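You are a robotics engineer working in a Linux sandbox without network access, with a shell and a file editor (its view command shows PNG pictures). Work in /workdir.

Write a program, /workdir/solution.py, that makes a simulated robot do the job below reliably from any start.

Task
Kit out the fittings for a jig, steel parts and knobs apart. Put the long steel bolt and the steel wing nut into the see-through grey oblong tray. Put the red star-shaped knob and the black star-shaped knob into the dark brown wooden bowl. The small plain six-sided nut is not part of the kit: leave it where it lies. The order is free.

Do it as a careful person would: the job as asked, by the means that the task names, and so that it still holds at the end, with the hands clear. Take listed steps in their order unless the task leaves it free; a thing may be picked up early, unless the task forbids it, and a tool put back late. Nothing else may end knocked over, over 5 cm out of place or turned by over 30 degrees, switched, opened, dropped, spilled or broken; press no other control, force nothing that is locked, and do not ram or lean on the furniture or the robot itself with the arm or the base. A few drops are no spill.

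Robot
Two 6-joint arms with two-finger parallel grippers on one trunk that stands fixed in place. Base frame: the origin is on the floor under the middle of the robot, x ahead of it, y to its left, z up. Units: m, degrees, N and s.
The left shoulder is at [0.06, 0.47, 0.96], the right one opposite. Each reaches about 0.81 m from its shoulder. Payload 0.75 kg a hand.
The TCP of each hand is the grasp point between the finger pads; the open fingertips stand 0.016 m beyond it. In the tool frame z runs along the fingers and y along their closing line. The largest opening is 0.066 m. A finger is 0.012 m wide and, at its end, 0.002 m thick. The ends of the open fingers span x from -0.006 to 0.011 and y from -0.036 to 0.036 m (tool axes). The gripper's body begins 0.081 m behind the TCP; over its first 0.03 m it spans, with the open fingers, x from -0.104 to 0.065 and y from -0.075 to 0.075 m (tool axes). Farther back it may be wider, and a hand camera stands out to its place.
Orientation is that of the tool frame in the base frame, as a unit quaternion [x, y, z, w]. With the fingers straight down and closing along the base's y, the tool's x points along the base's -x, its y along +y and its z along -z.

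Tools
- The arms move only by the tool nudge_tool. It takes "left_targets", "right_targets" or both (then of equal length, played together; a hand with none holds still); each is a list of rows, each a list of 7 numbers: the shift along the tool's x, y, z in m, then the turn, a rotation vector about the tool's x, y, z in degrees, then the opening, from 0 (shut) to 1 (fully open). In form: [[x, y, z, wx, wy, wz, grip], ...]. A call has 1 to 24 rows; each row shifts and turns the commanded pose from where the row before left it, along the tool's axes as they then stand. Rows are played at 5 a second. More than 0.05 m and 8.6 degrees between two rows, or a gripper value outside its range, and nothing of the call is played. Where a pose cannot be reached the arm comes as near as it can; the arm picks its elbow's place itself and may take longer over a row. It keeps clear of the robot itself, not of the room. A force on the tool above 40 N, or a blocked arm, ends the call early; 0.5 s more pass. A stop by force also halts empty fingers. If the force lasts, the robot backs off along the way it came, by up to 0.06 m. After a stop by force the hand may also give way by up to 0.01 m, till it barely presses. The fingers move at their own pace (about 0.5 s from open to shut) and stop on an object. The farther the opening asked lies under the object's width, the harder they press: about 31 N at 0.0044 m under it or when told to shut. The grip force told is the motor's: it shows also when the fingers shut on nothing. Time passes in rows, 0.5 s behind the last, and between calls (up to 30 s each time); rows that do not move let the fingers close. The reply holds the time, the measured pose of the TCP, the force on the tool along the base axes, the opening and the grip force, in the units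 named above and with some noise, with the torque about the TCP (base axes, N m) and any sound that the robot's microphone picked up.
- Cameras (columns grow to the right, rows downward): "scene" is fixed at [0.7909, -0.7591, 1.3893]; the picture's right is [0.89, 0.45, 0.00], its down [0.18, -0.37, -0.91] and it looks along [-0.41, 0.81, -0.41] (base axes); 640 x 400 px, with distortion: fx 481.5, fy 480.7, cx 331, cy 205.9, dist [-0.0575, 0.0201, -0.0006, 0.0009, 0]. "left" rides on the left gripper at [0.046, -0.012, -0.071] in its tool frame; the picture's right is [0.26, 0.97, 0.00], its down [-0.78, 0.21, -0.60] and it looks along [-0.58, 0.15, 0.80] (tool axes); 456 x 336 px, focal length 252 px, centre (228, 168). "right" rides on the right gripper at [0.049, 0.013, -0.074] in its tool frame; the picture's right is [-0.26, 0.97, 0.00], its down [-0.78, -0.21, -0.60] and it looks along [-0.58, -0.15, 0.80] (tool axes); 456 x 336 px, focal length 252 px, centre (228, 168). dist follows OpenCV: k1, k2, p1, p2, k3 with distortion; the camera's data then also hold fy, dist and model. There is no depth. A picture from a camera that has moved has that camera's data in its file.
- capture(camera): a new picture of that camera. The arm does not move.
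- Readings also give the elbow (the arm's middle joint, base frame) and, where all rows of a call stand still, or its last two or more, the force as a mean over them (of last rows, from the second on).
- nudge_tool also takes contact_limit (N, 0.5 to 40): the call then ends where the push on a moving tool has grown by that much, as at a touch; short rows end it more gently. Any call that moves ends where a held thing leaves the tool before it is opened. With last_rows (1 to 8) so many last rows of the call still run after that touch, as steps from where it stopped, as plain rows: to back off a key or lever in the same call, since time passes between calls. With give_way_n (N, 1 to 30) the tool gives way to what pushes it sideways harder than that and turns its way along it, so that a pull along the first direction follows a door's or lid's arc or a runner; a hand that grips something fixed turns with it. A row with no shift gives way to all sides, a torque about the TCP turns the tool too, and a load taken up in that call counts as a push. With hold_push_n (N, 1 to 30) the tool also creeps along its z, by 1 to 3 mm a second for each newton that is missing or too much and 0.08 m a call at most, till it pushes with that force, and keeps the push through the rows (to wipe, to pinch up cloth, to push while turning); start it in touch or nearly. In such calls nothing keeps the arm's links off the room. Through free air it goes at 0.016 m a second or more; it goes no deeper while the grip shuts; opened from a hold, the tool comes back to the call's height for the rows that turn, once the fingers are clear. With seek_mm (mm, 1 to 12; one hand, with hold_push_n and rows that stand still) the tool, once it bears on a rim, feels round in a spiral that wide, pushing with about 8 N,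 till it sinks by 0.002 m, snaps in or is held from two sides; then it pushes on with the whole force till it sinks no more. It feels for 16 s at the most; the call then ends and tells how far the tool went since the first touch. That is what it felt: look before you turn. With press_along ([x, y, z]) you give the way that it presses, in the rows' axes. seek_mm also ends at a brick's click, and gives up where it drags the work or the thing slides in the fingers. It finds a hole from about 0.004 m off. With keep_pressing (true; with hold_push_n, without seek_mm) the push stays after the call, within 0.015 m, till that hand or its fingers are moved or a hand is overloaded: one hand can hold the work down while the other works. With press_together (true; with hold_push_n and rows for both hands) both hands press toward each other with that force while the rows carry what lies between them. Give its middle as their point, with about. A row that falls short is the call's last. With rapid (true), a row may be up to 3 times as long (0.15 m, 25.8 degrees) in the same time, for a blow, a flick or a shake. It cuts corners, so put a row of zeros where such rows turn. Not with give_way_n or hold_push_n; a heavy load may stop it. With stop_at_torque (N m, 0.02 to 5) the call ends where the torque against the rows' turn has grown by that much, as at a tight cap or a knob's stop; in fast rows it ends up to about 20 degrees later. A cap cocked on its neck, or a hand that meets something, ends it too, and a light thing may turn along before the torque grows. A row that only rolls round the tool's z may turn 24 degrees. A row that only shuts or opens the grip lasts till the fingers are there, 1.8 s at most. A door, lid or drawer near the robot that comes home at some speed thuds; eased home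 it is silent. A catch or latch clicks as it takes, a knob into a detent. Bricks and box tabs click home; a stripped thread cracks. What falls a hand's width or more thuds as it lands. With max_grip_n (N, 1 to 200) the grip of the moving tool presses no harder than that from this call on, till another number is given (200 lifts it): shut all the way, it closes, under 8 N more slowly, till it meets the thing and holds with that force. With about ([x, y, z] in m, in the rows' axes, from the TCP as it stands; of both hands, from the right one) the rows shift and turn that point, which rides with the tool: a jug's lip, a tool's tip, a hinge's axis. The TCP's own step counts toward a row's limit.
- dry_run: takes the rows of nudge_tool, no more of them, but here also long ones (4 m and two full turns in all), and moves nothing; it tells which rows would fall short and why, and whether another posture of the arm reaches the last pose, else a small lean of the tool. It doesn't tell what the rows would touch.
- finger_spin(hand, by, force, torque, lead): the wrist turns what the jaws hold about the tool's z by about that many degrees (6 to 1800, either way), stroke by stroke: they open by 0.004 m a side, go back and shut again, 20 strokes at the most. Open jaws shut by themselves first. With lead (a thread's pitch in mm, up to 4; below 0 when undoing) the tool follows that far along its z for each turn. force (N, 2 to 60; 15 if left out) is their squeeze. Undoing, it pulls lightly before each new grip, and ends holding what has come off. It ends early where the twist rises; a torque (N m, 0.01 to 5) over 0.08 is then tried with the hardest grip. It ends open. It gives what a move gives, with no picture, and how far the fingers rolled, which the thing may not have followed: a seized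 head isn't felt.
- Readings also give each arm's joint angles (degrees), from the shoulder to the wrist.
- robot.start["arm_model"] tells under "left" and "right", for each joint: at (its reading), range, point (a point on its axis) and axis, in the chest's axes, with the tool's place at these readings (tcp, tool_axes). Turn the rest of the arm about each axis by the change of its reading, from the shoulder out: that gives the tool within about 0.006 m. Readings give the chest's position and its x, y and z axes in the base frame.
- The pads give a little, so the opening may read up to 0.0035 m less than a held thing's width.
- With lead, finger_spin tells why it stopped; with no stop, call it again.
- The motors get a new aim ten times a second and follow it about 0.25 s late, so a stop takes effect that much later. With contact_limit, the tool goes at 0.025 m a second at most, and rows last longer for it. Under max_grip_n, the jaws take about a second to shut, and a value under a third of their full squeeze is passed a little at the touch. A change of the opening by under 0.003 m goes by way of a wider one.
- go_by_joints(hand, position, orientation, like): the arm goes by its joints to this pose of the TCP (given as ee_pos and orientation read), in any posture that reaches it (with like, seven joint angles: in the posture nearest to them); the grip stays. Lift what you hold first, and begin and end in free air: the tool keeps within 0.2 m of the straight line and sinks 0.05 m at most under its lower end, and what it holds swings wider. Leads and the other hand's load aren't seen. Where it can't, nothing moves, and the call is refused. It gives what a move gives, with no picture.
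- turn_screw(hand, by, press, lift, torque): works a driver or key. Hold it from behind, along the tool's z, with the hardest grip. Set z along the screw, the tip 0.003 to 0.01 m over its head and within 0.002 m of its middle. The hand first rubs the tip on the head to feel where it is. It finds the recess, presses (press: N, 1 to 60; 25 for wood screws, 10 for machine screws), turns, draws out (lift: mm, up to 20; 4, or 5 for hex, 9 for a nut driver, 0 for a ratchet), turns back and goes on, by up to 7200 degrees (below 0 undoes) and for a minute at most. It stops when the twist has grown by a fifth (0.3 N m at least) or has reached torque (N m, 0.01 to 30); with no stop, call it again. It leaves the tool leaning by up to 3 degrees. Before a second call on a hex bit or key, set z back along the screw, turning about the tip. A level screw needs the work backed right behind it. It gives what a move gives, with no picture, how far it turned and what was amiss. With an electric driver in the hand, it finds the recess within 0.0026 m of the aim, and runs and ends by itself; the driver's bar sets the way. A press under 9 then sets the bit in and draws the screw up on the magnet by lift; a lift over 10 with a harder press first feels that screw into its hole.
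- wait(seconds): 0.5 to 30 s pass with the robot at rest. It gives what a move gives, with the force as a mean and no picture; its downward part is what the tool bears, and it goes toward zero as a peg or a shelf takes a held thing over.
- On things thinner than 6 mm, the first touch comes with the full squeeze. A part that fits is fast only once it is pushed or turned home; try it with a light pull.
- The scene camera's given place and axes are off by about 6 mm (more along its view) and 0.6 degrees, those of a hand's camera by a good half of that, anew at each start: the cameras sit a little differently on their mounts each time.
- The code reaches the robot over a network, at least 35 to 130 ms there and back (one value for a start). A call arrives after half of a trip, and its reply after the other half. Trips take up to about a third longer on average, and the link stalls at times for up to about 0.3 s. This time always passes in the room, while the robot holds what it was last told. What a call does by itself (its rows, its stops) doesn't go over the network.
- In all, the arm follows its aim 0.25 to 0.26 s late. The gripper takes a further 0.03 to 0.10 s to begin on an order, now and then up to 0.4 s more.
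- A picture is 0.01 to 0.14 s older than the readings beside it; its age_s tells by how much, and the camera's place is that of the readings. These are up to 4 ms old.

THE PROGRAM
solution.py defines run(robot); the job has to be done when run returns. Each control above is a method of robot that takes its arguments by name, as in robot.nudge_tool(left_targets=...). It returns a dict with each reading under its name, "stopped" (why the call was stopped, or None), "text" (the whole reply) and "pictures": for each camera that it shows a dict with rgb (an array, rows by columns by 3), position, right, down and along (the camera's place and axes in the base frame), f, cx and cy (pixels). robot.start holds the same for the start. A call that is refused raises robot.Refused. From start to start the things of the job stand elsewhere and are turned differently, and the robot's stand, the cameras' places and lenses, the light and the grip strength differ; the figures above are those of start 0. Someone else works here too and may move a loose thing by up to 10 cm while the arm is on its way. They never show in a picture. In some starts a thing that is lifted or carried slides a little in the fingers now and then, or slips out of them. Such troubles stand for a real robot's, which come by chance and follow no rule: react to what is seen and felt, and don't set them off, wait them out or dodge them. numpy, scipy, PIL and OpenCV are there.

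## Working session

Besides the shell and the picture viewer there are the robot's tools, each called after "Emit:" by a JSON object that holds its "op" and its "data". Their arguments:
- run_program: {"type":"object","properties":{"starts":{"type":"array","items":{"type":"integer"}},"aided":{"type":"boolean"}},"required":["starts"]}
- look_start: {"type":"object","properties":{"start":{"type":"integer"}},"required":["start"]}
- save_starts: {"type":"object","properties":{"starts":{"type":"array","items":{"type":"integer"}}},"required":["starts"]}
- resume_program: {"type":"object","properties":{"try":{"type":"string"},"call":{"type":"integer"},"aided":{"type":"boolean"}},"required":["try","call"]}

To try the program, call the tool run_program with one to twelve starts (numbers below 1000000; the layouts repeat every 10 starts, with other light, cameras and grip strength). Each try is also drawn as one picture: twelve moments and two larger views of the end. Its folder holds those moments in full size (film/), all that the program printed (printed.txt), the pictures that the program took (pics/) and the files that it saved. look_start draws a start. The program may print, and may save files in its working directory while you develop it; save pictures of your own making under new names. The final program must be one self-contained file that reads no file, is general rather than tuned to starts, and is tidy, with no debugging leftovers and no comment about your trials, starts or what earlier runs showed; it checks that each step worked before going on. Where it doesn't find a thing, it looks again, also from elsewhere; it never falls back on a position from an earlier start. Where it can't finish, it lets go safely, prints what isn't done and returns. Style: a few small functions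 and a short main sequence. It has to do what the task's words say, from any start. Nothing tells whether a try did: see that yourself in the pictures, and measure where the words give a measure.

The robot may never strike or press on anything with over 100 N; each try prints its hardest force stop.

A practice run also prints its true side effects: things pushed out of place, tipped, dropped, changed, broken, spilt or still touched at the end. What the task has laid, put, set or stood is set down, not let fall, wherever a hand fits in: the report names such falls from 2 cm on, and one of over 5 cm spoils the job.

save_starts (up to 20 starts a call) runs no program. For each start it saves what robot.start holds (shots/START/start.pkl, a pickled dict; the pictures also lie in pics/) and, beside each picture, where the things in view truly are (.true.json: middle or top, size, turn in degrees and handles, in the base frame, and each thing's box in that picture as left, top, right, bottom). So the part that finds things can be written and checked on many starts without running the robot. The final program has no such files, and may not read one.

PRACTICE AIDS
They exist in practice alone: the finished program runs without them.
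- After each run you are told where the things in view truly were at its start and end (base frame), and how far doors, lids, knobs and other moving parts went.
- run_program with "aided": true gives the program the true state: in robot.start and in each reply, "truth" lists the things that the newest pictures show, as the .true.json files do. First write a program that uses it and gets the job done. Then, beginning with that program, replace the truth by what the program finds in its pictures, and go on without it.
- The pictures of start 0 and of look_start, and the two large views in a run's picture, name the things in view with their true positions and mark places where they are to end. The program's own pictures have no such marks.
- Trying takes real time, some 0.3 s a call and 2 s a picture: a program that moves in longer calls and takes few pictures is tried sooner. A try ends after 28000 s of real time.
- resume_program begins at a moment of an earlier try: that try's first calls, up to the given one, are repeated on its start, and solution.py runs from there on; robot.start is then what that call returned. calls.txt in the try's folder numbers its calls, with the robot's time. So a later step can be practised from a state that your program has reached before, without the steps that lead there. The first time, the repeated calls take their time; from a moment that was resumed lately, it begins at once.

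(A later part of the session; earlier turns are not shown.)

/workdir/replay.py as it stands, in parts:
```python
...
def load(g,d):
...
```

```bash
cd /workdir && cat src/d_bench.py src/e_job.py dev_log.py replay.py
```

```text
# ---------------------------------------------------------------- the bench

def cells(points):
    return tuple(np.clip((points[:, :2] + [0, 0.75]) / CELL, 0, 599).astype(int).T)


def clearance(relief, poses, cloud):
    """The least height of the cloud over the relief, in any of the poses."""
    points = np.vstack([moved(pose, cloud) for pose in poses])
    return np.min(points[:, 2] - relief[cells(points)])


class Bench:
    """The arms, and what their cameras have shown of the bench and the things on it."""

    def __init__(self, arms):
        self.arms, self.things, self.hints = arms, {}, {}
        self.views = [view for arm in arms for view in survey(arm)]
        self.matches = calibrate(arms, self.views)
        self.front, self.right, self.left = extent(self.views)
        DEBUG(f"extent {self.front:.3f} {self.right:.3f} {self.left:.3f}")
        for name in KINDS:
            if name not in self.things:
                self.notice(name, self.views)

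    def look(self, arm):
        view = View(arm)
        refine(view, self.views, self.matches)
        return view

    def is_placed(self, name):
        thing, container = self.things.get(name), self.things.get(JOB.get(name))
        return bool(thing and container and container.covers(thing.position))

    def forget(self, name, spot=None):
        """Strike a thing from what is known, keeping only where to begin looking for it."""
        thing = self.things.pop(name, None)
        if spot is not None or thing:
            self.hints[name] = np.r_[(thing.position if spot is None else spot)[:2], BENCH]

    def notice(self, name, views):
        """Note the thing, and its kin that are not known yet, if the views show them clearly on the bench."""
        kin = [other for other in KINDS if KINDS[other][0] == KINDS[name][0]]
        for thing in recognise(kin, views, list(self.things.values()) if len(kin) > 1 else []):
            x, y, _ = thing.position
            DEBUG(f"  cand {thing.name} {KINDS[thing.name][1].index(thing.shape)} {np.round(thing.place, 3)} {thing.score:.2f}/{thing.seen:.1f}") if thing.score > .3 and x > .3 else 0
            if (thing.score * min(thing.seen, 1) > (0.5 if len(kin) > 1 else 0.4)
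                    and x > self.front + 0.015 and self.right + 0.02 < y < self.left - 0.02):
                self.things.setdefault(thing.name, thing)
        return name in self.things

    def notice_inside(self, name, views):
        """The same for a thing that may have fallen into its container; two views must agree."""
        container = self.things.get(JOB.get(name))
        if container and len(views) > 1:
            others = [thing for thing in self.things.values() if thing is not container]
            for thing in recognise([name], views, others, ROOM[container.name][0]):
                DEBUG(f"  inside {thing.name} {KINDS[thing.name][1].index(thing.shape)} {np.round(thing.place, 3)} {thing.score:.2f}/{thing.seen:.1f}") if thing.score > .2 else 0
                if thing.score > 0.42 and thing.seen > 1.5 and container.covers(thing.position):
                    self.things.setdefault(name, thing)
        return name in self.things

    def find(self, name):
        """The thing; one that is not known is looked for around where it last was, and then all over."""
        looks = [(np.array([x, y, BENCH]), 0.33, 0) for y in (-0.3, -0.1, 0.1, 0.3) for x in (0.45, 0.7)]
        if name in self.hints:
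            looks.sort(key=lambda look: np.linalg.norm(look[0] - self.hints[name]))
            looks[:0] = [(self.hints[name], 0.3, swing) for swing in (0, 35, -35)]
        views = []
        while name not in self.things:
            if not looks:
                raise Trouble(f"the {name} is nowhere to be seen")
            spot, distance, swing = looks.pop(0)
            arm = min(self.arms, key=lambda arm: (arm.load is not None, np.linalg.norm(spot - arm.shoulder)))
            self.make_way(arm, spot)
            self.travel(arm, arm.look_pose(spot, distance, swing))
            views.append(self.look(arm))
            self.notice(name, views[-3:]) or self.notice_inside(name, views[-3:])
        return self.things[name]

    def stayed(self, name, view):
        """Fit a thing anew to the view; if it is no longer about where it was, it is forgotten."""
        before = self.things[name]
        self.things[name] = thing = settle(before, [view], before.shape.radius / 10)
        DEBUG(f"  follow {name} {np.round((thing.place - before.place) * [1000, 1000, 57.3, 0], 1)} {thing.score:.2f}/{thing.seen:.1f}")
        if thing.score < 0.35 or thing.seen < 0.3 or np.linalg.norm(thing.position - before.position) > 0.012:
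            self.forget(name)
        return name in self.things

    def relief(self, without=None):
        """Heights that the hand must keep above: the things with a margin, and whatever stands at the sides."""
        relief = np.full((600, 600), BENCH, np.float32)
        for name, thing in self.things.items():
            if name != without:
                np.maximum.at(relief, cells(thing.points()), thing.points()[:, 2])
        (front, _), (right, left) = cells(np.array([[self.front + 0.03, self.right], [0, self.left]]))
        relief[front:, :right] = relief[front:, left:] = HIGH - 0.02
        return cv2.dilate(relief, disc(3))

    def travel(self, arm, goal):
        """Up as far as the things on the way demand, over, and down to the goal."""
        start, relief, cloud = arm.pose(), self.relief(), hand_cloud(arm.reading("opening"))
        cloud = cloud if arm.load is None else np.vstack([cloud, arm.load])
        for height in np.arange(BENCH, HIGH, 0.01):
            way = [arm.raised(start, height), arm.raised(goal, height)]
            if clearance(relief, between(*way, 25), cloud) > 0.028:
                break
        for pose in way + [goal]:
            if not np.allclose(pose, arm.pose(), atol=0.008):
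                arm.go(pose, stride=0.03 if arm.load is None else 0.02)

    def make_way(self, arm, spot):
        """Take the other arm, if it is free, back to where it overlooks the spot; returns that arm."""
        other = self.arms[arm is self.arms[0]]
        if other.load is None:
            self.travel(other, other.look_pose(spot, 0.47, least_tilt=30))
        return other


# ---------------------------------------------------------------- planning

def strain(arm, pose, swing):
    """How awkward a pose is for the arm."""
    return (swing / 60) ** 2 + (max(0, np.linalg.norm(arm.wrist(pose)) - 0.575) / 0.012) ** 2


def plan_grasp(bench, arm, thing):
    """The handiest pose and opening to grip the thing, with a clear way in and out; None if there is none."""
    grip, relief, options = moved(thing.pose, thing.shape.grip), bench.relief(without=thing.name), []
    for swing in range(-90, 91, 5):
        heading = arm.bearing(grip) + swing
        askew = abs((heading - np.degrees(thing.place[2]) + 90) % 180 - 90) if thing.shape.period else 0
        for tilt in range(0, 59, 2):
            pose = hand_pose(grip, heading, tilt) @ frame((-0.003, 0, -0.008))
            pose[2, 3] += max(0, BENCH + 0.002 - moved(pose, np.array([0.009, 0, 0.016]))[2])
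            cost = strain(arm, pose, swing) + (askew / 15) ** 2 + ((tilt - 10) / 25) ** 2
            if askew < 60 and arm.reaches(pose):
                options += [(cost, pose, OPEN), (cost + 2, pose, thing.shape.width + 0.025)]
    for cost, pose, opening in sorted(options, key=lambda option: option[0]):
        way = between(pose, pose @ frame((0, 0, -HOVER)), 8) + between(pose, arm.raised(pose, pose[2, 3] + 0.07), 5)
        if all(map(arm.reaches, way)) and clearance(relief, way, hand_cloud(opening, opening / 2)) > 0:
            DEBUG(f" grasp {thing.name} cost {cost:.1f} tilt {np.degrees(np.arccos(-pose[2, 2])):.0f} heading {np.degrees(np.arctan2(-pose[0, 1], pose[1, 1])):.0f} yaw {np.degrees(thing.place[2]):.0f} open {opening}")
            return pose, opening
    return None


def plan_release(bench, arm, container):
    """The pose in which the load rests lowest in the container, and the one over the rim that leads to it."""
    relief, held, options = bench.relief(), arm.pose(), []
    hand = hand_cloud(arm.reading("opening") + RELEASE)
    for spot in moved(container.pose, ROOM[container.name][1]):
        for swing in range(-60, 61, 15):
            for tilt in range(0, 59, 4):
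                pose = hand_pose(spot, arm.bearing(spot) + swing, tilt)
                pose[:2, 3] += (spot - moved(pose, arm.load.mean(0)))[:2]
                pose[2, 3] -= min(clearance(relief, [pose], arm.load), clearance(relief, [pose], hand) - 0.002)
                tipping = np.degrees(np.arccos(-held[2, 2])) - tilt
                if arm.reaches(pose):
                    options.append((moved(pose, arm.load.mean(0))[2] / 0.002 + (tipping / 25) ** 2
                                    + strain(arm, pose, swing), pose))
    for cost, pose in sorted(options, key=lambda option: option[0]):
        above = arm.raised(pose, pose[2, 3] + container.points()[:, 2].max() + 0.02 - moved(pose, arm.load)[:, 2].min())
        if clearance(relief, between(pose, above), np.vstack([hand, arm.load])) > -0.002:
            DEBUG(f" release cost {cost - 465:.1f} tilt {np.degrees(np.arccos(-pose[2, 2])):.0f} load {np.round(moved(pose, arm.load.mean(0)), 3)} bottom {moved(pose, arm.load)[:, 2].min() - BENCH:.3f}")
            return pose, above
    raise Trouble(f"there is no way into the {container.name}")


# ---------------------------------------------------------------- the job

def choose_arm(bench, thing, container):
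    """The arm that is nearest to both and can grip the thing, with its grasp."""
    ends = np.array([thing.position, container.position])
    for arm in sorted(bench.arms, key=lambda arm: np.linalg.norm(ends - arm.shoulder, axis=1).max()):
        grasp = plan_grasp(bench, arm, thing)
        if grasp:
            return arm, *grasp
    raise Trouble("neither hand can get at it")


def pick(bench, arm, name, pose, opening):
    """Close in on the thing, looking at each stage, and grip it; returns the pose it was taken in."""
    planned = bench.things[name].position
    arm.set_grip(opening)
    bench.travel(arm, pose @ frame((0, 0, -HOVER)))
    for back, within in ((0.04, 0.006), (0.014, 0.005), (0, 0.0015), (None, None)):
        if not bench.stayed(name, bench.look(arm)):
            raise Trouble("it is not where it was")
        if within:
            arm.go(frame(bench.things[name].position - planned) @ pose @ frame((0, 0, -back)), within, 0.012)
    thing, pose = bench.things[name], arm.pose()
    arm.set_grip(0)
    DEBUG(f" gripped {name} {arm.reading('opening')} {arm.reading('grasp_force')} at {np.round(moved(np.linalg.inv(pose) @ thing.pose, thing.shape.grip) * 1000, 1)}")
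    if not max(EMPTY, thing.shape.width - 0.007) < arm.reading("opening") < thing.shape.width + 0.008:
        raise Trouble("the grip missed it")
    bench.forget(name)
    arm.load = moved(np.linalg.inv(pose), thing.points())
    return pose


def carry(bench, arm, name):
    """Lower the load into its container, which the other hand's camera watches; returns the way out."""
    for _ in range(4):
        container = bench.find(JOB[name])
        watcher = bench.make_way(arm, container.position)
        pose, above = plan_release(bench, arm, container)
        bench.travel(arm, above)
        if bench.stayed(container.name, View(watcher)):
            arm.go(between(pose, above, 5)[1], 0.005, 0.012, 4)
            arm.go(pose, 0.003, 0.012, 3)
            return above
    raise Trouble(f"the {JOB[name]} does not stay put")


def let_go(arm):
    arm.load = None
    arm.set_grip(arm.reading("opening") + RELEASE)


def confirm(bench, arm, name, spot):
    """Look into the container, and note the thing if it lies where it was let go."""
    bench.travel(arm, arm.look_pose(spot, 0.22))
    view, floor = bench.look(arm), ROOM[JOB[name]][0]
    thing = identify([name], spot, [view], floor)
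    DEBUG(f" confirm {name} {KINDS[name][1].index(thing.shape)} {np.round((thing.position - spot) * 1000)} {thing.score:.2f}/{thing.seen:.1f}")
    if not (bench.stayed(JOB[name], view) and thing and thing.score > 0.3):
        raise Trouble(f"it is not seen in the {JOB[name]}")
    bench.things[name] = thing


def transfer(bench, name):
    """Take one thing to its container. If that fails, the hand ends empty and the thing is forgotten."""
    container = bench.find(JOB[name])
    arm, pose, opening = choose_arm(bench, bench.find(name), container)
    bench.make_way(arm, container.position)
    try:
        source = pick(bench, arm, name, pose, opening)
        above = carry(bench, arm, name)
        spot = moved(arm.pose(), arm.load.mean(0))
        let_go(arm)
        arm.go(above, stride=0.012)
        arm.set_grip(OPEN)
        confirm(bench, arm, name, spot)
    except Trouble:
        if arm.load is not None:
            bench.travel(arm, source)
            let_go(arm)
        bench.forget(name, arm.pose()[:3, 3] if arm.grip < OPEN else None)
        arm.set_grip(max(arm.grip, opening))
        arm.go(arm.raised(arm.pose(), BENCH + 0.1), stride=0.012)
        arm.set_grip(OPEN)
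        raise


def kit(bench, name):
    """Bring one thing into its container, looking for it anew after any trouble."""
    for _ in range(7):
        try:
            if bench.find(JOB[name]).covers(bench.find(name).position):
                return
            transfer(bench, name)
        except Trouble as trouble:
            print(f"{name}: {trouble}")


def run(robot):
    bench = Bench([Arm(robot, "right"), Arm(robot, "left")])
    for name in JOB:
        kit(bench, name)
    for arm in bench.arms:
        bench.travel(arm, hand_pose((0.3, arm.outward * 0.3, HIGH), 0, 0))
    print("Not done:", [name for name in JOB if not bench.is_placed(name)])


# ---- development harness
import pickle as _pickle
class _Rec:
    def __init__(s, robot): s.r = robot; s.start = robot.start; s.Refused = robot.Refused; s.log = [('start', {}, robot.start)]
    def __getattr__(s, n):
        def f(**k):
            o = getattr(s.r, n)(**k); s.log.append((n, k, o)); return o
        return f
_run = run
def run(robot):
    rec = _Rec(robot)
    try: _run(rec)
    finally: _pickle.dump(rec.log, open('log.pkl', 'wb'))

_REC = []
_init = _Rec.__init__
def _init2(s, robot): _init(s, robot); _REC.append(s)
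_Rec.__init__ = _init2
def DEBUG(text):
    t = next((o['time'] for n, k, o in _REC[-1].log[::-1] if 'time' in o), 0)
    print(f'[{len(_REC[-1].log) - 1} {t:.0f}s]', text)
import pickle,sys,time,glob
import numpy as np
np.set_printoptions(suppress=True,precision=2,linewidth=170)
def source(*files):
    g={}; exec(compile('\n'.join(open('src/'+f).read() for f in files),'src','exec'),g); return g
class Fake:
    def __init__(s,start): s.start=start
    def capture(s,camera): return s.next
def load(g,d):
    L=pickle.load(open(d+'/log.pkl','rb')); rb=Fake(L[0][2])
    arms={h:g['Arm'](rb,h) for h in('right','left')}; V=[]; T={}
    for i,(n,k,o) in enumerate(L[1:]):
        if 'left_ee_pos' in o:
            for a in arms.values(): a.reply=o
        if n=='capture' and k['camera']!='scene':
            rb.next=o; v=g['View'](arms[k['camera']]); v.truth=[t for t in o.get('truth',[]) if 'size' in t]; v.call=i+1; V.append(v)
    return arms,V
RUNS=[f'runs/005_start{s}' for s in (0,1,2,3,5,6,7,8,9,14)]
def loadcal(g,d):
    arms,V=load(g,d)
    for h,(e,t,b) in pickle.load(open(d+'/cal.pkl','rb')).items(): arms[h].errors,arms[h].tips,arms[h].bench_colour=e,t,b
    return load2(g,d,arms)
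def load2(g,d,arms):
    L=pickle.load(open(d+'/log.pkl','rb')); rb=arms['left'].robot; V=[]
    for i,(n,k,o) in enumerate(L[1:]):
        if 'left_ee_pos' in o:
            for a in arms.values(): a.reply=o
        if n=='capture' and k['camera']!='scene':
            rb.next=o; v=g['View'](arms[k['camera']]); v.truth=[t for t in o.get('truth',[]) if 'size' in t]; v.call=i+1; V.append(v)
    return arms,V
```

```bash
cd /workdir && ls runs && cat runs/007_start22/printed.txt | cut -c1-200 | head -150
```

```text
002_start0
003_start0
003_start4
003_start7
004_start4
004_start6
005_start0
005_start1
005_start14
005_start2
005_start3
005_start5
005_start6
005_start7
005_start8
005_start9
006_start20
007_start21
007_start22
007_start23
007_start24
[1 3s]    go right err [-2.9  2.6  0.9] turn 1.5 D 0.488 F [-10.2, -7.2, -13.1] open 0.0659 
[3 5s]    go right err [-0.3  2.4 -1.6] turn 0.7 D 0.582 F [-15.8, -18.3, -18.1] open 0.0659 
[5 9s]    go right err [-0.9 -4.6  4.5] turn 1.4 D 0.560 F [-3.9, -1.5, -3.8] open 0.0659 
[7 13s]    go right err [0.9 0.4 7.9] turn 0.9 D 0.574 F [-23.2, -10.2, -17.5] open 0.0659 
[9 15s]    go right err [ 0.1 -0.6 -0.9] turn 1.3 D 0.578 F [9.0, 2.6, -1.2] open 0.0659 
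[11 17s]    go right err [-1.2  1.  -2.6] turn 0.6 D 0.579 F [27.1, 8.5, 17.6] open 0.0659 
[13 20s]    go right err [ 1.2 -1.   2.3] turn 0.6 D 0.543 F [19.2, 3.8, 10.3] open 0.0659 
[15 22s]    go right err [-4.2  3.3  2. ] turn 0.7 D 0.488 F [12.1, 8.5, 12.5] open 0.0659 
[16 24s]    go left err [ 0.1 -0.4  5.1] turn 1.6 D 0.488 F [11.0, -7.8, 8.6] open 0.0661 
[18 27s]    go left err [ 5.6  1.9 -5.3] turn 1.0 D 0.582 F [-13.0, 15.8, -12.1] open 0.0661 
[20 30s]    go left err [ 0.3 -0.7  2.5] turn 1.7 D 0.560 F [11.8, -8.2, 8.8] open 0.0661 
[22 34s]    go left err [-3.2  0.4 11.7] turn 1.2 D 0.574 F [-19.3, 7.1, -13.8] open 0.0661 
[24 36s]    go left err [-1.7  3.4 -0.9] turn 0.9 D 0.578 F [5.3, -2.8, -4.0] open 0.0661 
[26 39s]    go left err [-3.4  1.4 10.8] turn 1.0 D 0.579 F [15.3, -4.0, 12.9] open 0.0661 
[28 42s]    go left err [-1.3 -0.1 -0.4] turn 0.4 D 0.543 F [17.1, -3.3, 9.6] open 0.0661 
[30 44s]    go left err [-0.3 -1.   1.7] turn 0.7 D 0.489 F [11.3, -6.5, 10.1] open 0.0661 
[30 44s] extent 0.340 -0.558 0.529
[30 44s]   cand tray 0 [ 0.511 -0.146  0.762  0.   ] 0.97/1.8
[30 44s]   cand tray 0 [ 0.511 -0.146  0.749  0.   ] 0.96/2.7
[30 44s]   cand bowl 0 [0.701 0.09  0.    0.   ] 0.98/2.3
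[30 44s]   cand bowl 0 [0.702 0.09  0.    0.   ] 0.91/2.3
[30 44s]   cand bowl 0 [0.701 0.09  0.    0.   ] 0.90/2.0
[30 44s]   cand red knob 0 [0.566 0.235 0.    0.   ] 0.85/1.0
[30 44s]   cand black knob 0 [0.805 0.239 0.    0.   ] 0.67/3.0
[30 44s]   cand wing nut 0 [ 0.766 -0.194  2.668  0.   ] 0.77/3.0
[30 44s]   cand bolt 0 [ 0.693 -0.312  4.064  0.   ] 0.76/3.0
[30 44s]   cand nut 0 [ 0.331 -0.01   0.     0.   ] 0.42/2.9
[30 44s]   cand nut 0 [ 0.331 -0.01   0.     0.   ] 0.42/2.9
[30 44s]  grasp bolt cost 1.5 tilt 36 heading 49 yaw 233 open 0.066
[31 73s]    go left err [-5.3 -3.7  5.3] turn 2.6 D 0.588 F [-9.4, 16.4, -15.2] open 0.0661 
[32 74s]    go left err [ 0.8 -1.7 -0.3] turn 0.8 D 0.588 F [-8.8, 11.8, -12.9] open 0.0661 
[33 75s]    go left err [0.5 1.  2.4] turn 0.3 D 0.588 F [-6.9, 10.0, -14.8] open 0.0661 
[35 80s]    go right err [  3.2   1.2 -13.2] turn 2.0 D 0.562 F [-27.6, -1.2, -7.5] open 0.0659 
[36 81s]    go right err [ 1.7 -1.6  0.5] turn 0.5 D 0.562 F [30.8, 2.5, 6.1] open 0.0659 
[37 81s]   follow bolt [-0.  -3.1  2.9  0. ] 0.81/1.0
[38 84s]    go right err [ 2.9 -1.4  1.4] turn 0.3 D 0.568 F [-27.5, -3.4, -4.3] open 0.0659 
[39 84s]   follow bolt [0.  0.9 0.  0. ] 0.75/1.0
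[40 87s]    go right err [-0.2  1.   0.9] turn 0.5 D 0.573 F [-29.6, -5.1, -3.8] open 0.0659 
[41 87s]   follow bolt [-2.7 -0.9 -1.4  0. ] 0.70/1.0
[42 89s]    go right err [0.9 0.1 0.7] turn 0.4 D 0.574 F [8.4, -0.3, 7.7] open 0.0659 
[43 89s]   follow bolt [ 0.4  0.  -2.9  0. ] 0.70/1.0
[44 91s]  gripped bolt 0.0084 29.0 at [ 5.9  0.3 11.2]
[44 91s]  release cost 5.1 tilt 36 load [ 0.493 -0.179  0.94 ] bottom 0.002
[45 94s]    go right err [-1.  -2.2 21.5] turn 1.8 D 0.592 F [-34.5, -4.1, -12.0] open 0.0084 
[46 95s]    go right err [ 3.5  1.1 -4.3] turn 0.4 D 0.592 F [11.3, 1.1, 6.4] open 0.0085 
[47 98s]    go right err [ 4.7  1.8 -0.9] turn 2.5 D 0.460 F [17.5, 11.5, 3.0] open 0.0085 
[48 99s]    go right err [-0.9  0.9  0.8] turn 0.4 D 0.454 F [14.4, 13.1, 2.8] open 0.0085 
[49 99s]   follow tray [ 0.   0.  -1.8  0. ] 0.94/1.0
[50 102s]    go right err [3.1 0.8 0.9] turn 0.4 D 0.438 F [2.7, 3.3, 6.4] open 0.0085 
[51 103s]    go right err [ 0.8 -0.7  1. ] turn 0.5 D 0.433 F [2.0, 0.8, 6.7] open 0.0085 
[53 106s]    go right err [0.5 1.2 0.9] turn 0.6 D 0.454 F [-1.5, -1.0, -10.4] open 0.0266 
[55 109s]    go right err [-0.2 -0.  -0.2] turn 0.2 D 0.462 F [-2.9, -0.8, -10.8] open 0.0664 
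[56 110s]    go right err [ 1.   1.3 -0.6] turn 0.8 D 0.569 F [-21.9, -15.4, -13.4] open 0.0664 
[57 112s]    go right err [ 1.4  1.  -0.2] turn 0.3 D 0.569 F [16.4, 10.3, 4.8] open 0.0664 
[58 112s]  confirm bolt 0 [ 4.  1. -9.] 0.56/1.0
[58 112s]   follow tray [-1.3 -2.6  1.4  0. ] 0.97/0.9
[58 112s]  grasp wing nut cost 12.1 tilt 58 heading 6 yaw 153 open 0.066
[60 117s]    go right err [-3.  -8.8 15.5] turn 2.8 D 0.537 F [-18.0, -10.5, -0.2] open 0.0664 
[61 118s]    go right err [ 1.9  0.6 -0.4] turn 0.3 D 0.537 F [-19.8, -10.8, -0.4] open 0.0664 
[62 118s]   follow wing nut [-2.4 -1.4  2.9  0. ] 0.80/1.0
[63 121s]    go right err [ 0.6  1.1 -2.6] turn 0.7 D 0.566 F [-25.1, -14.0, -1.3] open 0.0664 
[64 121s]   follow wing nut [0. 0. 0. 0.] 0.75/1.0
[65 122s]    go right err [ 1.5 -0.3 -0.7] turn 0.3 D 0.584 F [-28.6, -17.0, -1.4] open 0.0664 
[66 122s]   follow wing nut [0. 0. 0. 0.] 0.71/0.8
[67 124s]    go right err [-0.5 -1.9  0.5] turn 0.4 D 0.594 F [-31.2, -17.5, 0.3] open 0.0664 
[68 125s]    go right err [ 0.7 -0.6  0.4] turn 0.4 D 0.594 F [-30.8, -18.1, -0.4] open 0.0664 
[69 125s]   follow wing nut [ 6.2 -0.5 -2.9  0. ] 0.66/0.6
[70 127s]  gripped wing nut 0.0118 29.1 at [ 5.  -0.4 15.7]
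[70 127s]  release cost 6.7 tilt 44 load [ 0.544 -0.132  0.943] bottom 0.003
[71 130s]    go right err [ 1.8  3.2 -8.3] turn 1.3 D 0.590 F [30.4, 17.3, 3.0] open 0.0116 
[72 130s]    go right err [0.5 0.6 2.5] turn 0.1 D 0.590 F [-30.3, -17.3, -6.0] open 0.0116 stopped in row 2 (right hand): the force on the tool passed its limit at 40 N (the readings are from after t
[73 132s]    go right err [ 1.2  1.  -0.6] turn 0.1 D 0.590 F [12.1, 6.8, 6.6] open 0.0116 
[74 134s]    go right err [  0.4   9.7 -13.7] turn 2.0 D 0.486 F [16.5, 12.4, -0.7] open 0.0116 
[75 136s]    go right err [-1.3  0.3  1.5] turn 0.3 D 0.486 F [17.7, 13.6, 2.6] open 0.0116 
[76 137s]    go right err [ 1.2 -1.1 -0.7] turn 0.4 D 0.481 F [1.5, 1.2, 6.9] open 0.0116 
[77 137s]   follow tray [ 1.3 -0.  -0.7  0. ] 0.93/1.0
[78 138s]    go right err [ 2.2 -0.  -0.8] turn 0.2 D 0.467 F [2.9, 3.2, 6.5] open 0.0116 
[79 140s]    go right err [ 1.3 -0.7  0.8] turn 0.2 D 0.463 F [4.1, 1.9, 6.9] open 0.0116 
[81 143s]    go right err [ 1.8  2.4 -1.6] turn 0.2 D 0.481 F [-2.7, -1.9, -9.6] open 0.0298 
[83 146s]    go right err [ 0.2  0.3 -0.9] turn 0.3 D 0.489 F [-2.6, -0.8, -10.5] open 0.0658 
[84 147s]    go right err [-5.   0.9 23.7] turn 2.5 D 0.573 F [-20.2, -13.8, -13.2] open 0.0658 
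[85 148s]    go right err [-2.4  0.7 -0.9] turn 0.6 D 0.573 F [5.3, 5.9, 9.1] open 0.0658 
[86 149s]    go right err [-0.8 -0.2 -4.6] turn 0.6 D 0.573 F [-21.5, -16.4, -13.3] open 0.0658 
[87 149s]  confirm wing nut 0 [ -5.  -6. -12.] 0.57/1.0
[87 149s]   follow tray [0.  2.6 0.4 0. ] 0.95/0.4
[87 149s]  grasp red knob cost 0.0 tilt 10 heading -25 yaw 0 open 0.066
[88 153s]    go right err [ 8.1  3.2 -1.9] turn 1.3 D 0.543 F [17.7, 16.8, 12.9] open 0.0658 
[89 154s]    go right err [-0.7  1.1  2.3] turn 0.2 D 0.543 F [15.7, 16.3, 10.0] open 0.0658 
[91 158s]    go left err [11.2  1.4  4.7] turn 2.2 D 0.590 F [1.8, -1.5, 3.9] open 0.0661 
[92 159s]    go left err [ 0.7  0.2 -6.4] turn 0.8 D 0.590 F [18.5, -8.9, 3.2] open 0.0661 
[93 160s]    go left err [-0.8  0.1  2.1] turn 0.2 D 0.590 F [10.6, -4.3, -1.2] open 0.0661 
[94 160s]   follow red knob [1.1 0.  0.  0. ] 0.84/1.0
[95 163s]    go left err [-2.6  0.  17.7] turn 1.4 D 0.576 F [8.7, -4.6, 6.7] open 0.0661 
[96 164s]    go left err [ 0.9 -1.3 -1.9] turn 0.2 D 0.576 F [3.9, -1.8, 6.6] open 0.0661 
[97 164s]   follow red knob [-2.3  0.6  0.   0. ] 0.85/1.0
[98 166s]    go left err [-0.   0.1  3.8] turn 0.5 D 0.569 F [21.4, -9.9, 4.3] open 0.0661 
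[99 166s]   follow red knob [-0.6  0.   0.   0. ] 0.84/1.0
[100 170s]    go left err [ 0.4 -0.4 -0.8] turn 0.3 D 0.566 F [3.3, -2.3, 5.4] open 0.0661 
[101 170s]   follow red knob [ 1.1 -1.2  0.   0. ] 0.83/1.0
[102 173s]  gripped red knob 0.0066 29.5 at [ 2.  -0.2  7.5]
[102 173s]  release cost 26.0 tilt 48 load [0.68  0.102 0.975] bottom 0.022
[103 176s]    go left err [ 3.2 -1.5  5.1] turn 1.0 D 0.591 F [13.6, -6.8, 1.0] open 0.0066 
[104 178s]    go left err [-7.8  5.3 30.5] turn 2.6 D 0.591 F [0.1, 0.4, 4.2] open 0.0066 
[105 180s]    go left err [-1.1 -1.2 -1.5] turn 0.4 D 0.591 F [-3.6, 3.4, 2.7] open 0.0066 
[106 180s]    go left err [-0.8 -2.7  1.7] turn 0.5 D 0.591 F [-2.8, 1.0, 4.1] open 0.0066 
[107 180s]   follow bowl [ 0.  -2.7  0.   0. ] 0.90/1.0
[108 182s]    go left err [ 0.8  0.8 -8.9] turn 1.3 D 0.589 F [-11.9, 6.3, -0.5] open 0.0066 
[109 184s]    go left err [ 0.9  0.9 -4.8] turn 0.4 D 0.589 F [17.8, -10.3, 0.1] open 0.0066 
[110 185s]    go left err [1.6 1.9 3.8] turn 0.6 D 0.589 F [-9.3, 6.8, 1.3] open 0.0066 
[111 186s]    go left err [ 1.5  0.1 -0.6] turn 0.2 D 0.589 F [-19.0, 12.3, -3.0] open 0.0066 
[113 190s]    go left err [-0.9 -3.  -7.6] turn 1.1 D 0.591 F [3.4, -2.3, -6.5] open 0.0246 
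[114 191s]    go left err [-0.5 -1.3 -0.3] turn 0.4 D 0.591 F [29.3, -19.1, 7.4] open 0.0246 
[116 194s]    go left err [1.5 2.2 4.1] turn 0.8 D 0.566 F [21.6, -11.7, 4.1] open 0.0654 
[117 194s]    go left err [-0.9 -0.  -4.6] turn 0.8 D 0.566 F [-11.8, 7.7, -3.8] open 0.0654 
[118 194s]  confirm red knob 0 [ 28. -10. -34.] 0.95/1.0
[118 194s]   follow bowl [-1.4  3.2  0.   0. ] 0.89/1.0
black knob: neither hand can get at it
black knob: neither hand can get at it
black knob: neither hand can get at it
black knob: neither hand can get at it
black knob: neither hand can get at it
black knob: neither hand can get at it
black knob: neither hand can get at it
[119 201s]    go right err [-7.6  1.6  5.9] turn 0.6 D 0.485 F [10.1, 9.0, 9.8] open 0.0658 
[120 202s]    go right err [ 1.8  0.6 -5.1] turn 0.3 D 0.485 F [0.3, 1.9, 8.5] open 0.0658 
[121 205s]    go left err [ 3.5 -4.   9.4] turn 3.7 D 0.492 F [10.7, -8.4, 7.9] open 0.0654 
[122 206s]    go left err [ 0.4  1.5 -0.6] turn 0.5 D 0.492 F [10.4, -4.7, 9.3] open 0.0654 
Not done: ['black knob']
```

```bash
cd /workdir && cat q9.py r2.py r5.py && ls runs/007_start22 runs/005_start1 && cat shots/0/pics/*scene*.true.json | head -80
```

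```text
from replay import *
g=source('a_core.py','b_calib.py','c_see.py')
for d in RUNS[int(sys.argv[1])::2]:
    arms,V=loadcal(g,d); T={}
    S=[v for h in arms for v in [w for w in V if w.arm.side==h][:7]]
    for v in S[::-1]:
        for t in v.truth: T[t['name']+str(round(t['centre'][0],1) if 'knob' in t['name'] else '')]=t
    print(d); known=[]
    for name in ('bowl','tray','red knob','black knob','bolt'):
        t0=time.time(); F=g['recognise'](name,S,known if name=='bolt' else []); out=[]; known.append(F[0])
        for f in F:
            c=g['moved'](f.pose,(f.shape.points.min(0)+f.shape.points.max(0))/2)
            t=min(T.values(),key=lambda t:np.linalg.norm(c[:2]-t['centre'][:2])); e=(c[:2]-t['centre'][:2])*1000
            w='%s%d %.2f/%.1f'%(f.name[:4],g['KINDS'][f.name][1].index(f.shape),f.score,f.seen)
            if f.score*min(f.seen,1)>.3 or np.linalg.norm(e)<20: out.append(w+(' =%s %d,%d,%d'%(t['name'].split()[-1 if name!='bolt' else 0],*e,(np.degrees(f.place[2])-t['yaw']+90)%180-90) if np.linalg.norm(e)<20 else ' @%.2f,%.2f'%tuple(c[:2])))
        print('  ',name,len(F),'%.1fs'%(time.time()-t0),' | '.join(out))
import sys,glob,cv2,numpy as np
d,pat,out=sys.argv[1:4]; a,b=map(int,sys.argv[4:6]); cols=int(sys.argv[6]) if len(sys.argv)>6 else 4
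fs=sorted(glob.glob(f'{d}/pics/*{pat}.png'))[a:b]
ims=[cv2.putText(cv2.resize(cv2.imread(f),(456,336)),f.split('/')[-1][:-4],(5,18),0,.6,(0,0,255),2) for f in fs]
while len(ims)%cols: ims.append(ims[0]*0)
cv2.imwrite(f'v/{out}.png',np.vstack([np.hstack(ims[i:i+cols]) for i in range(0,len(ims),cols)]))
from replay import *
import cv2
g=source('a_core.py','b_calib.py','c_see.py')
for d in RUNS:
    arms,V=loadcal(g,d)
    S=[v for h in arms for v in [w for w in V if w.arm.side==h][:7]]
    B=g['recognise'](['bowl'],S,[])[0]; R=g['recognise'](['red knob'],S,[])[0]
    for h in arms:
        o=[]
        for t,u in((B,R),(R,B)):
            px=[]
            for v in S:
                if v.arm.side!=h: continue
                m=cv2.erode(v.silhouette([g['moved'](t.pose,p) for p in t.shape.parts]),g['disc'](1))*v.on_bench*(1-v.silhouette([u.points()]))
                px.append(np.stack(v.tones(),-1)[m>0])
            px=np.vstack(px)
            if len(px)>20: o.append(t.name[:3]+' red %s warm %s gb %s'%tuple(np.percentile(x,[5,50,95]) for x in(px[:,2],px[:,1],2*px[:,2]-px[:,1])))
        print(d[8:],h[0],' | '.join(o))
runs/005_start1:
cal.pkl
calls.txt
film
film.png
free.pkl
log.pkl
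pics
printed.txt
solution.py

runs/007_start22:
calls.txt
film
film.png
log.pkl
pics
printed.txt
solution.py
{"time_s": 0.0, "things": [{"name": "bolt", "centre": [0.497, -0.342, 0.939], "size": [0.058, 0.02, 0.017], "yaw": -45.0, "tilt": 0, "foot_top_z": [0.93, 0.947], "box": [275, 338, 295, 375]}, {"name": "clear parts tray", "centre": [0.593, -0.165, 0.947], "size": [0.1, 0.18, 0.035], "yaw": -107.0, "tilt": 0, "foot_top_z": [0.93, 0.965], "box": [334, 258, 466, 350]}, {"name": "wing nut", "centre": [0.574, -0.279, 0.94], "size": [0.038, 0.012, 0.019], "yaw": 99.0, "tilt": 0, "foot_top_z": [0.93, 0.949], "box": [351, 331, 363, 353]}, {"name": "star knob", "centre": [0.459, 0.195, 0.95], "size": [0.043, 0.045, 0.04], "yaw": -117.0, "tilt": 0, "foot_top_z": [0.93, 0.97], "box": [386, 191, 400, 202]}, {"name": "turned walnut bowl", "centre": [0.522, 0.053, 0.957], "size": [0.15, 0.143, 0.055], "yaw": -168.0, "tilt": 0, "foot_top_z": [0.93, 0.985], "box": [363, 201, 440, 248]}, {"name": "star knob", "centre": [0.733, 0.203, 0.95], "size": [0.043, 0.045, 0.04], "yaw": 113.0, "tilt": 0, "foot_top_z": [0.93, 0.97], "box": [508, 211, 531, 233]}, {"name": "spare bar lamp", "centre": [0.527, 0.667, 0.941], "size": [0.36, 0.07, 0.022], "yaw": -172.0, "tilt": 0, "foot_top_z": [0.93, 0.952], "box": [408, 139, 532, 161]}]}
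```

View /workdir/runs/007_start22/film.png

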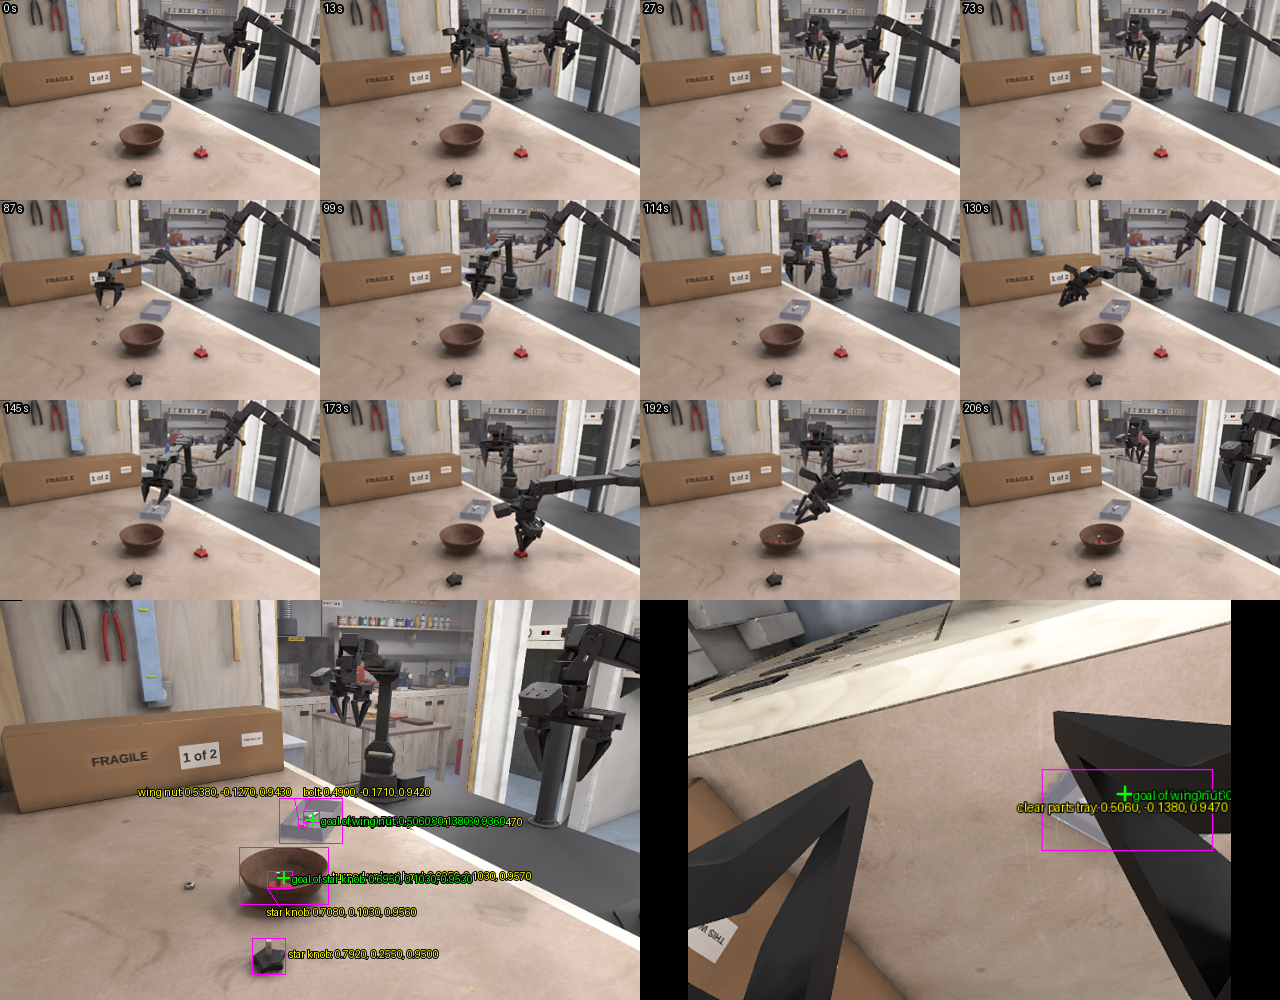

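```bash
cd /workdir && python3 - <<'E'
import json,glob,numpy as np
for s in range(10):
    T={}
    for f in glob.glob(f'shots/{s}/pics/*.true.json'):
        for t in json.load(open(f))['things']:
            T[t['name']+str(t['centre'][:2])]=t
    print(s,'|'.join(f"{t['name'][:9]} {t['centre'][0]:.2f},{t['centre'][1]:.2f}" + (f" d{min(np.hypot(t['centre'][0]-.06,t['centre'][1]-y) for y in(.47,-.47)):.3f}") for t in T.values()))
E
```

```text
0 bolt 0.50,-0.34 d0.455|clear par 0.59,-0.17 d0.614|wing nut 0.57,-0.28 d0.548|star knob 0.46,0.20 d0.485|turned wa 0.52,0.05 d0.622|star knob 0.73,0.20 d0.724|spare bar 0.53,0.67 d0.507
1 bolt 0.56,-0.31 d0.526|clear par 0.46,-0.00 d0.612|wing nut 0.61,-0.06 d0.687|star knob 0.46,0.32 d0.429|turned wa 0.45,0.20 d0.474|star knob 0.63,0.32 d0.593|end chest 0.51,-0.48 d0.454
2 bolt 0.69,-0.30 d0.652|clear par 0.51,-0.14 d0.559|wing nut 0.76,-0.18 d0.760|star knob 0.56,0.24 d0.546|turned wa 0.69,0.10 d0.733|star knob 0.79,0.26 d0.764
3 bolt 0.53,-0.24 d0.522|clear par 0.56,-0.06 d0.645|wing nut 0.62,-0.18 d0.629|star knob 0.52,0.28 d0.495|turned wa 0.51,0.13 d0.563|star knob 0.68,0.20 d0.680
4 bolt 0.41,-0.40 d0.358|clear par 0.45,-0.25 d0.449|wing nut 0.61,-0.25 d0.595|star knob 0.37,0.19 d0.420|turned wa 0.41,-0.03 d0.557|star knob 0.50,0.18 d0.531|spare bar 0.53,0.67 d0.507|nut 0.61,-0.10 d0.660
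5 bolt 0.47,-0.33 d0.436|clear par 0.52,-0.08 d0.601|wing nut 0.54,-0.29 d0.515|star knob 0.55,0.29 d0.523|turned wa 0.49,0.07 d0.584|star knob 0.63,0.30 d0.597
6 bolt 0.37,-0.30 d0.353|clear par 0.40,-0.15 d0.469|wing nut 0.57,-0.24 d0.554|star knob 0.38,0.22 d0.403|turned wa 0.38,0.03 d0.543|star knob 0.48,0.15 d0.527|nut 0.56,-0.05 d0.652|spare bar 0.53,0.72 d0.528
7 bolt 0.46,-0.29 d0.433|clear par 0.45,-0.05 d0.573|wing nut 0.60,-0.17 d0.619|star knob 0.51,0.36 d0.465|turned wa 0.51,0.14 d0.554|star knob 0.74,0.24 d0.721|end chest 0.51,-0.38 d0.463
8 bolt 0.48,-0.36 d0.440|clear par 0.40,-0.12 d0.490|wing nut 0.42,-0.28 d0.413|star knob 0.37,0.22 d0.395|turned wa 0.53,0.09 d0.608|star knob 0.62,0.28 d0.593|spare bar 0.53,0.77 d0.553
9 bolt 0.61,-0.40 d0.560|clear par 0.53,-0.19 d0.542|wing nut 0.52,-0.38 d0.472|star knob 0.46,0.19 d0.488|turned wa 0.44,-0.01 d0.597|star knob 0.62,0.20 d0.624|spare bar 0.53,0.77 d0.553
```

```bash
cd /workdir && for s in 21 23 24; do echo == $s; grep -E "grasp|release|confirm|gripped|stopped|follow (tray|bowl)|:" runs/007_start$s/printed.txt | cut -c1-150; done; echo; sed -n '/release/,/confirm/p' runs/007_start23/printed.txt | head -40 | cut -c1-150
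```

```text
== 21
[30 45s]  grasp bolt cost 1.5 tilt 10 heading 87 yaw 93 open 0.066
[43 88s]  gripped bolt 0.0084 33.3 at [ 4.8  0.6 11. ]
[43 88s]  release cost 5.5 tilt 12 load [ 0.419 -0.013  0.941] bottom 0.002
[49 99s]   follow tray [2.6 0.  0.4 0. ] 0.94/1.0
[58 111s]  confirm bolt 0 [  2.   0. -10.] 0.48/1.0
[58 111s]   follow tray [-0.6  1.3  0.   0. ] 0.98/0.9
[58 111s]  grasp wing nut cost 3.3 tilt 38 heading 32 yaw 33 open 0.038
[69 129s]  gripped wing nut 0.0117 33.0 at [ 5.9 -0.4 12.8]
[69 129s]  release cost 5.6 tilt 32 load [0.478 0.005 0.941] bottom 0.002
[73 136s]   follow tray [ 0.  -0.6 -0.4  0. ] 0.90/1.0
[84 151s]  confirm wing nut 0 [  2.   0. -12.] 0.53/1.0
[84 151s]   follow tray [0.  0.  0.7 0. ] 0.98/0.6
[120 212s]  grasp red knob cost 0.1 tilt 14 heading -40 yaw 0 open 0.066
[135 235s]  gripped red knob 0.0064 33.1 at [ 2.9 -1.1  8.5]
[135 235s]  release cost 15.5 tilt 24 load [0.467 0.182 0.96 ] bottom 0.014
[139 242s]   follow bowl [ 0.  -3.2  0.   0. ] 0.79/1.0
[147 254s]  confirm red knob 0 [-13.   9. -21.] 0.87/1.0
[147 254s]   follow bowl [0.5 2.7 0.  0. ] 0.91/0.7
[147 254s]  grasp black knob cost 0.1 tilt 16 heading -15 yaw 0 open 0.066
[160 276s]  gripped black knob 0.0064 32.7 at [2.3 0.1 8.4]
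[160 276s]  release cost 27.1 tilt 52 load [0.433 0.214 0.98 ] bottom 0.027
[164 284s]   follow bowl [-0.9 -2.7  0.   0. ] 0.73/1.0
[172 295s]  confirm black knob 0 [ 12.   1. -40.] 0.80/1.0
[172 295s]   follow bowl [0.5 2.3 0.  0. ] 0.86/1.0
Not done: []
== 23
[30 44s]  grasp bolt cost 0.0 tilt 10 heading 26 yaw 206 open 0.066
[44 86s]  gripped bolt 0.0088 32.5 at [ 3.8 -0.  11.2]
[44 86s]  release cost 7.9 tilt 20 load [ 0.522 -0.055  0.944] bottom 0.002
[48 92s]   follow tray [ 1.9 -1.3  0.   0. ] 0.94/1.0
[58 105s]  confirm bolt 0 [ 10.  -2. -14.] 0.50/1.0
[58 105s]   follow tray [0. 0. 0. 0.] 0.98/0.9
[58 105s]  grasp wing nut cost 7.4 tilt 34 heading -18 yaw 126 open 0.066
[70 124s]  gripped wing nut 0.0131 33.0 at [ 7.4  0.8 11.7]
[70 124s]  release cost 7.8 tilt 36 load [ 0.596 -0.046  0.943] bottom 0.005
[72 128s]    go right err [0.5 0.2 0.3] turn 0.1 D 0.592 F [-19.9, -14.8, -9.9] open 0.0131 stopped in row 2 (right hand): the force on the tool passe
[77 134s]   follow tray [0.  1.3 0.  0. ] 0.92/1.0
[87 146s]  confirm wing nut 0 [ -1.   4. -10.] 0.55/1.0
[87 146s]   follow tray [53.4  2.6  1.4  0. ] 0.77/0.8
wing nut: it is not seen in the tray
[129 210s]  grasp red knob cost 0.0 tilt 10 heading -22 yaw 0 open 0.066
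[142 230s]  gripped red knob 0.0066 33.0 at [2.  0.5 7.7]
[143 230s]  release cost 15.2 tilt 32 load [0.534 0.133 0.958] bottom 0.008
[148 238s]   follow bowl [ 0.  -3.6  0.   0. ] 0.85/1.0
[159 254s]  confirm red knob 0 [-18.   1. -16.] 0.88/1.0
[159 254s]   follow bowl [-1.4  3.2  0.   0. ] 0.90/0.7
[159 254s]  grasp black knob cost 1.5 tilt 40 heading -24 yaw 0 open 0.066
[171 272s]  gripped black knob 0.0065 32.8 at [ 3.6 -0.5  7.7]
[171 272s]  release cost 23.9 tilt 12 load [0.485 0.137 0.975] bottom 0.024
[176 280s]   follow bowl [ 0.  -3.6  0.   0. ] 0.75/1.0
[185 293s]  confirm black knob 0 [ -1.  -5. -37.] 0.73/1.0
[185 293s]   follow bowl [-0.5  3.6  0.   0. ] 0.84/1.0
Not done: []
== 24
[30 44s]  grasp bolt cost 0.9 tilt 10 heading -44 yaw 311 open 0.066
[43 87s]  gripped bolt 0.0083 33.2 at [ 3.5 -1.1 10.8]
[43 87s]  release cost 4.9 tilt 8 load [ 0.47  -0.308  0.94 ] bottom 0.002
[47 94s]   follow tray [-0.6 -1.3 -0.7  0. ] 0.94/1.0
[55 105s]  confirm bolt 0 [-4.  1. -8.] 0.52/1.0
[55 105s]   follow tray [ 0.6  1.9 -0.7  0. ] 0.98/0.7
[55 105s]  grasp wing nut cost 1.0 tilt 18 heading -29 yaw 144 open 0.066
[73 132s]  gripped wing nut 0.0115 33.4 at [ 4.8  0.3 11.7]
[73 132s]  release cost 5.8 tilt 12 load [ 0.457 -0.254  0.941] bottom 0.002
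[77 140s]   follow tray [ 0.  -1.3  1.4  0. ] 0.92/1.0
[85 150s]  confirm wing nut 0 [ -4.  -0. -10.] 0.47/1.0
[85 150s]   follow tray [-2.6  0.   0.   0. ] 0.97/0.8
[85 150s]  grasp red knob cost 0.0 tilt 10 heading -43 yaw 0 open 0.066
[98 172s]  gripped red knob 0.0063 32.8 at [ 2.7 -0.   7.8]
[98 172s]  release cost 15.7 tilt 36 load [ 0.425 -0.048  0.959] bottom 0.008
[102 179s]   follow bowl [0.  1.4 0.  0. ] 0.84/1.0
[111 192s]  confirm red knob 0 [-20.   9. -18.] 0.90/1.0
[111 192s]   follow bowl [-2.7  2.3  0.   0. ] 0.89/0.7
[111 192s]  grasp black knob cost 0.0 tilt 10 heading -34 yaw 0 open 0.066
[124 213s]  gripped black knob 0.0064 33.1 at [ 3.9 -0.8  8.3]
[124 213s]  release cost 26.6 tilt 52 load [ 0.39  -0.015  0.977] bottom 0.024
[129 221s]   follow bowl [ 0.9 -3.6  0.   0. ] 0.78/1.0
[137 233s]  confirm black knob 0 [ 11. -10. -38.] 0.81/1.0
[137 233s]   follow bowl [-0.5  2.7  0.   0. ] 0.85/1.0
Not done: []

[44 86s]  release cost 7.9 tilt 20 load [ 0.522 -0.055  0.944] bottom 0.002
[45 89s]    go right err [2.8 0.8 5.4] turn 0.6 D 0.558 F [-9.5, -5.2, -10.0] open 0.0088 
[46 91s]    go right err [1.6 1.7 6.7] turn 1.3 D 0.591 F [-24.0, -22.9, -12.6] open 0.0088 
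[47 92s]    go right err [0.8 1.2 1.3] turn 0.8 D 0.592 F [4.3, 4.0, 7.8] open 0.0088 
[48 92s]   follow tray [ 1.9 -1.3  0.   0. ] 0.94/1.0
[49 94s]    go right err [ 0.2 -0.6 -8.5] turn 0.9 D 0.587 F [-22.8, -20.6, -6.7] open 0.0088 
[50 96s]    go right err [ 2.2  0.1 -2.8] turn 0.2 D 0.587 F [27.5, 24.9, 4.7] open 0.0088 
[51 97s]    go right err [1.  0.2 3.4] turn 0.2 D 0.585 F [-17.8, -15.2, -3.3] open 0.0088 
[52 98s]    go right err [2.2 0.8 1.9] turn 0.6 D 0.585 F [20.9, 17.7, 4.3] open 0.0087 
[54 102s]    go right err [-1.7  1.  -2.8] turn 0.6 D 0.592 F [1.3, 1.5, -7.6] open 0.0263 
[56 104s]    go right err [1.2 2.  1. ] turn 0.9 D 0.577 F [23.6, 20.8, 10.7] open 0.0662 
[57 105s]    go right err [-1.7  1.5 -0.7] turn 0.2 D 0.577 F [22.6, 22.1, 9.4] open 0.0662 
[58 105s]  confirm bolt 0 [ 10.  -2. -14.] 0.50/1.0
[70 124s]  release cost 7.8 tilt 36 load [ 0.596 -0.046  0.943] bottom 0.005
[71 127s]    go right err [ 3.  -1.2 -8.7] turn 1.5 D 0.592 F [-1.9, -2.4, -10.9] open 0.0131 
[72 128s]    go right err [0.5 0.2 0.3] turn 0.1 D 0.592 F [-19.9, -14.8, -9.9] open 0.0131 stopped in row 2 (right hand): the force on the tool passe
[73 129s]    go right err [0.4 0.1 0.2] turn 0.1 D 0.592 F [15.8, 12.2, 7.4] open 0.0131 
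[74 132s]    go right err [-0.2 -3.5  9.5] turn 2.7 D 0.590 F [-24.9, -21.8, -10.1] open 0.0131 
[75 133s]    go right err [-0.5  1.2  0.8] turn 0.3 D 0.590 F [-27.7, -21.9, -11.0] open 0.0131 
[76 134s]    go right err [ 0.4  0.5 -1.3] turn 0.4 D 0.590 F [-3.0, -2.3, 3.9] open 0.0131 
[77 134s]   follow tray [0.  1.3 0.  0. ] 0.92/1.0
[78 136s]    go right err [ 0.8  0.6 -0.8] turn 0.3 D 0.588 F [-3.9, -2.1, 4.0] open 0.0131 
[79 137s]    go right err [ 2.1 -0.   3. ] turn 0.7 D 0.588 F [5.5, 3.9, 5.7] open 0.0131 
[80 138s]    go right err [ 0.8 -0.7 -1.6] turn 0.1 D 0.588 F [18.7, 14.6, 6.3] open 0.0131 
[82 142s]    go right err [ -2.2   0.2 -13.9] turn 2.0 D 0.590 F [-1.3, -2.2, -10.1] open 0.0312 
[83 143s]    go right err [-0.5  1.1  1.9] turn 0.7 D 0.590 F [26.3, 22.2, 6.0] open 0.0312 
[85 145s]    go right err [-3.1 -0.9 -5.2] turn 1.1 D 0.569 F [22.7, 18.6, 6.0] open 0.0659 
[86 146s]    go right err [0.7 1.4 4.1] turn 0.7 D 0.569 F [-9.0, -7.5, -8.9] open 0.0659 
[87 146s]  confirm wing nut 0 [ -1.   4. -10.] 0.55/1.0
[143 230s]  release cost 15.2 tilt 32 load [0.534 0.133 0.958] bottom 0.008
[144 234s]    go left err [ 2.  -1.7  5.2] turn 0.4 D 0.552 F [-7.9, 4.3, -10.8] open 0.0066 
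[145 236s]    go left err [-6.8  2.  27.9] turn 2.2 D 0.576 F [-19.2, 20.7, -13.3] open 0.0066 
[146 237s]    go left err [-0.3 -2.2 -0.9] turn 0.2 D 0.576 F [-2.6, 1.3, 4.1] open 0.0066 
[147 238s]    go left err [ 1.2 -0.8 -2.5] turn 0.4 D 0.569 F [23.2, -23.6, 7.6] open 0.0066 
[148 238s]   follow bowl [ 0.  -3.6  0.   0. ] 0.85/1.0
[149 240s]    go left err [-0.4  0.9  0.8] turn 0.2 D 0.549 F [19.5, -20.6, 3.7] open 0.0066 
[150 242s]    go left err [1.3 1.  5.6] turn 1.0 D 0.543 F [3.0, -3.7, 7.5] open 0.0066 
[151 243s]    go left err [ 0.7  1.  -1.6] turn 0.2 D 0.543 F [-1.6, 3.1, 2.0] open 0.0066 
[153 247s]    go left err [ 1.  -3.  12.6] turn 1.0 D 0.569 F [-11.6, 11.6, -8.7] open 0.0242 
[154 248s]    go left err [-1.2 -0.7  5.9] turn 1.1 D 0.569 F [21.7, -22.9, 8.9] open 0.0242 
```

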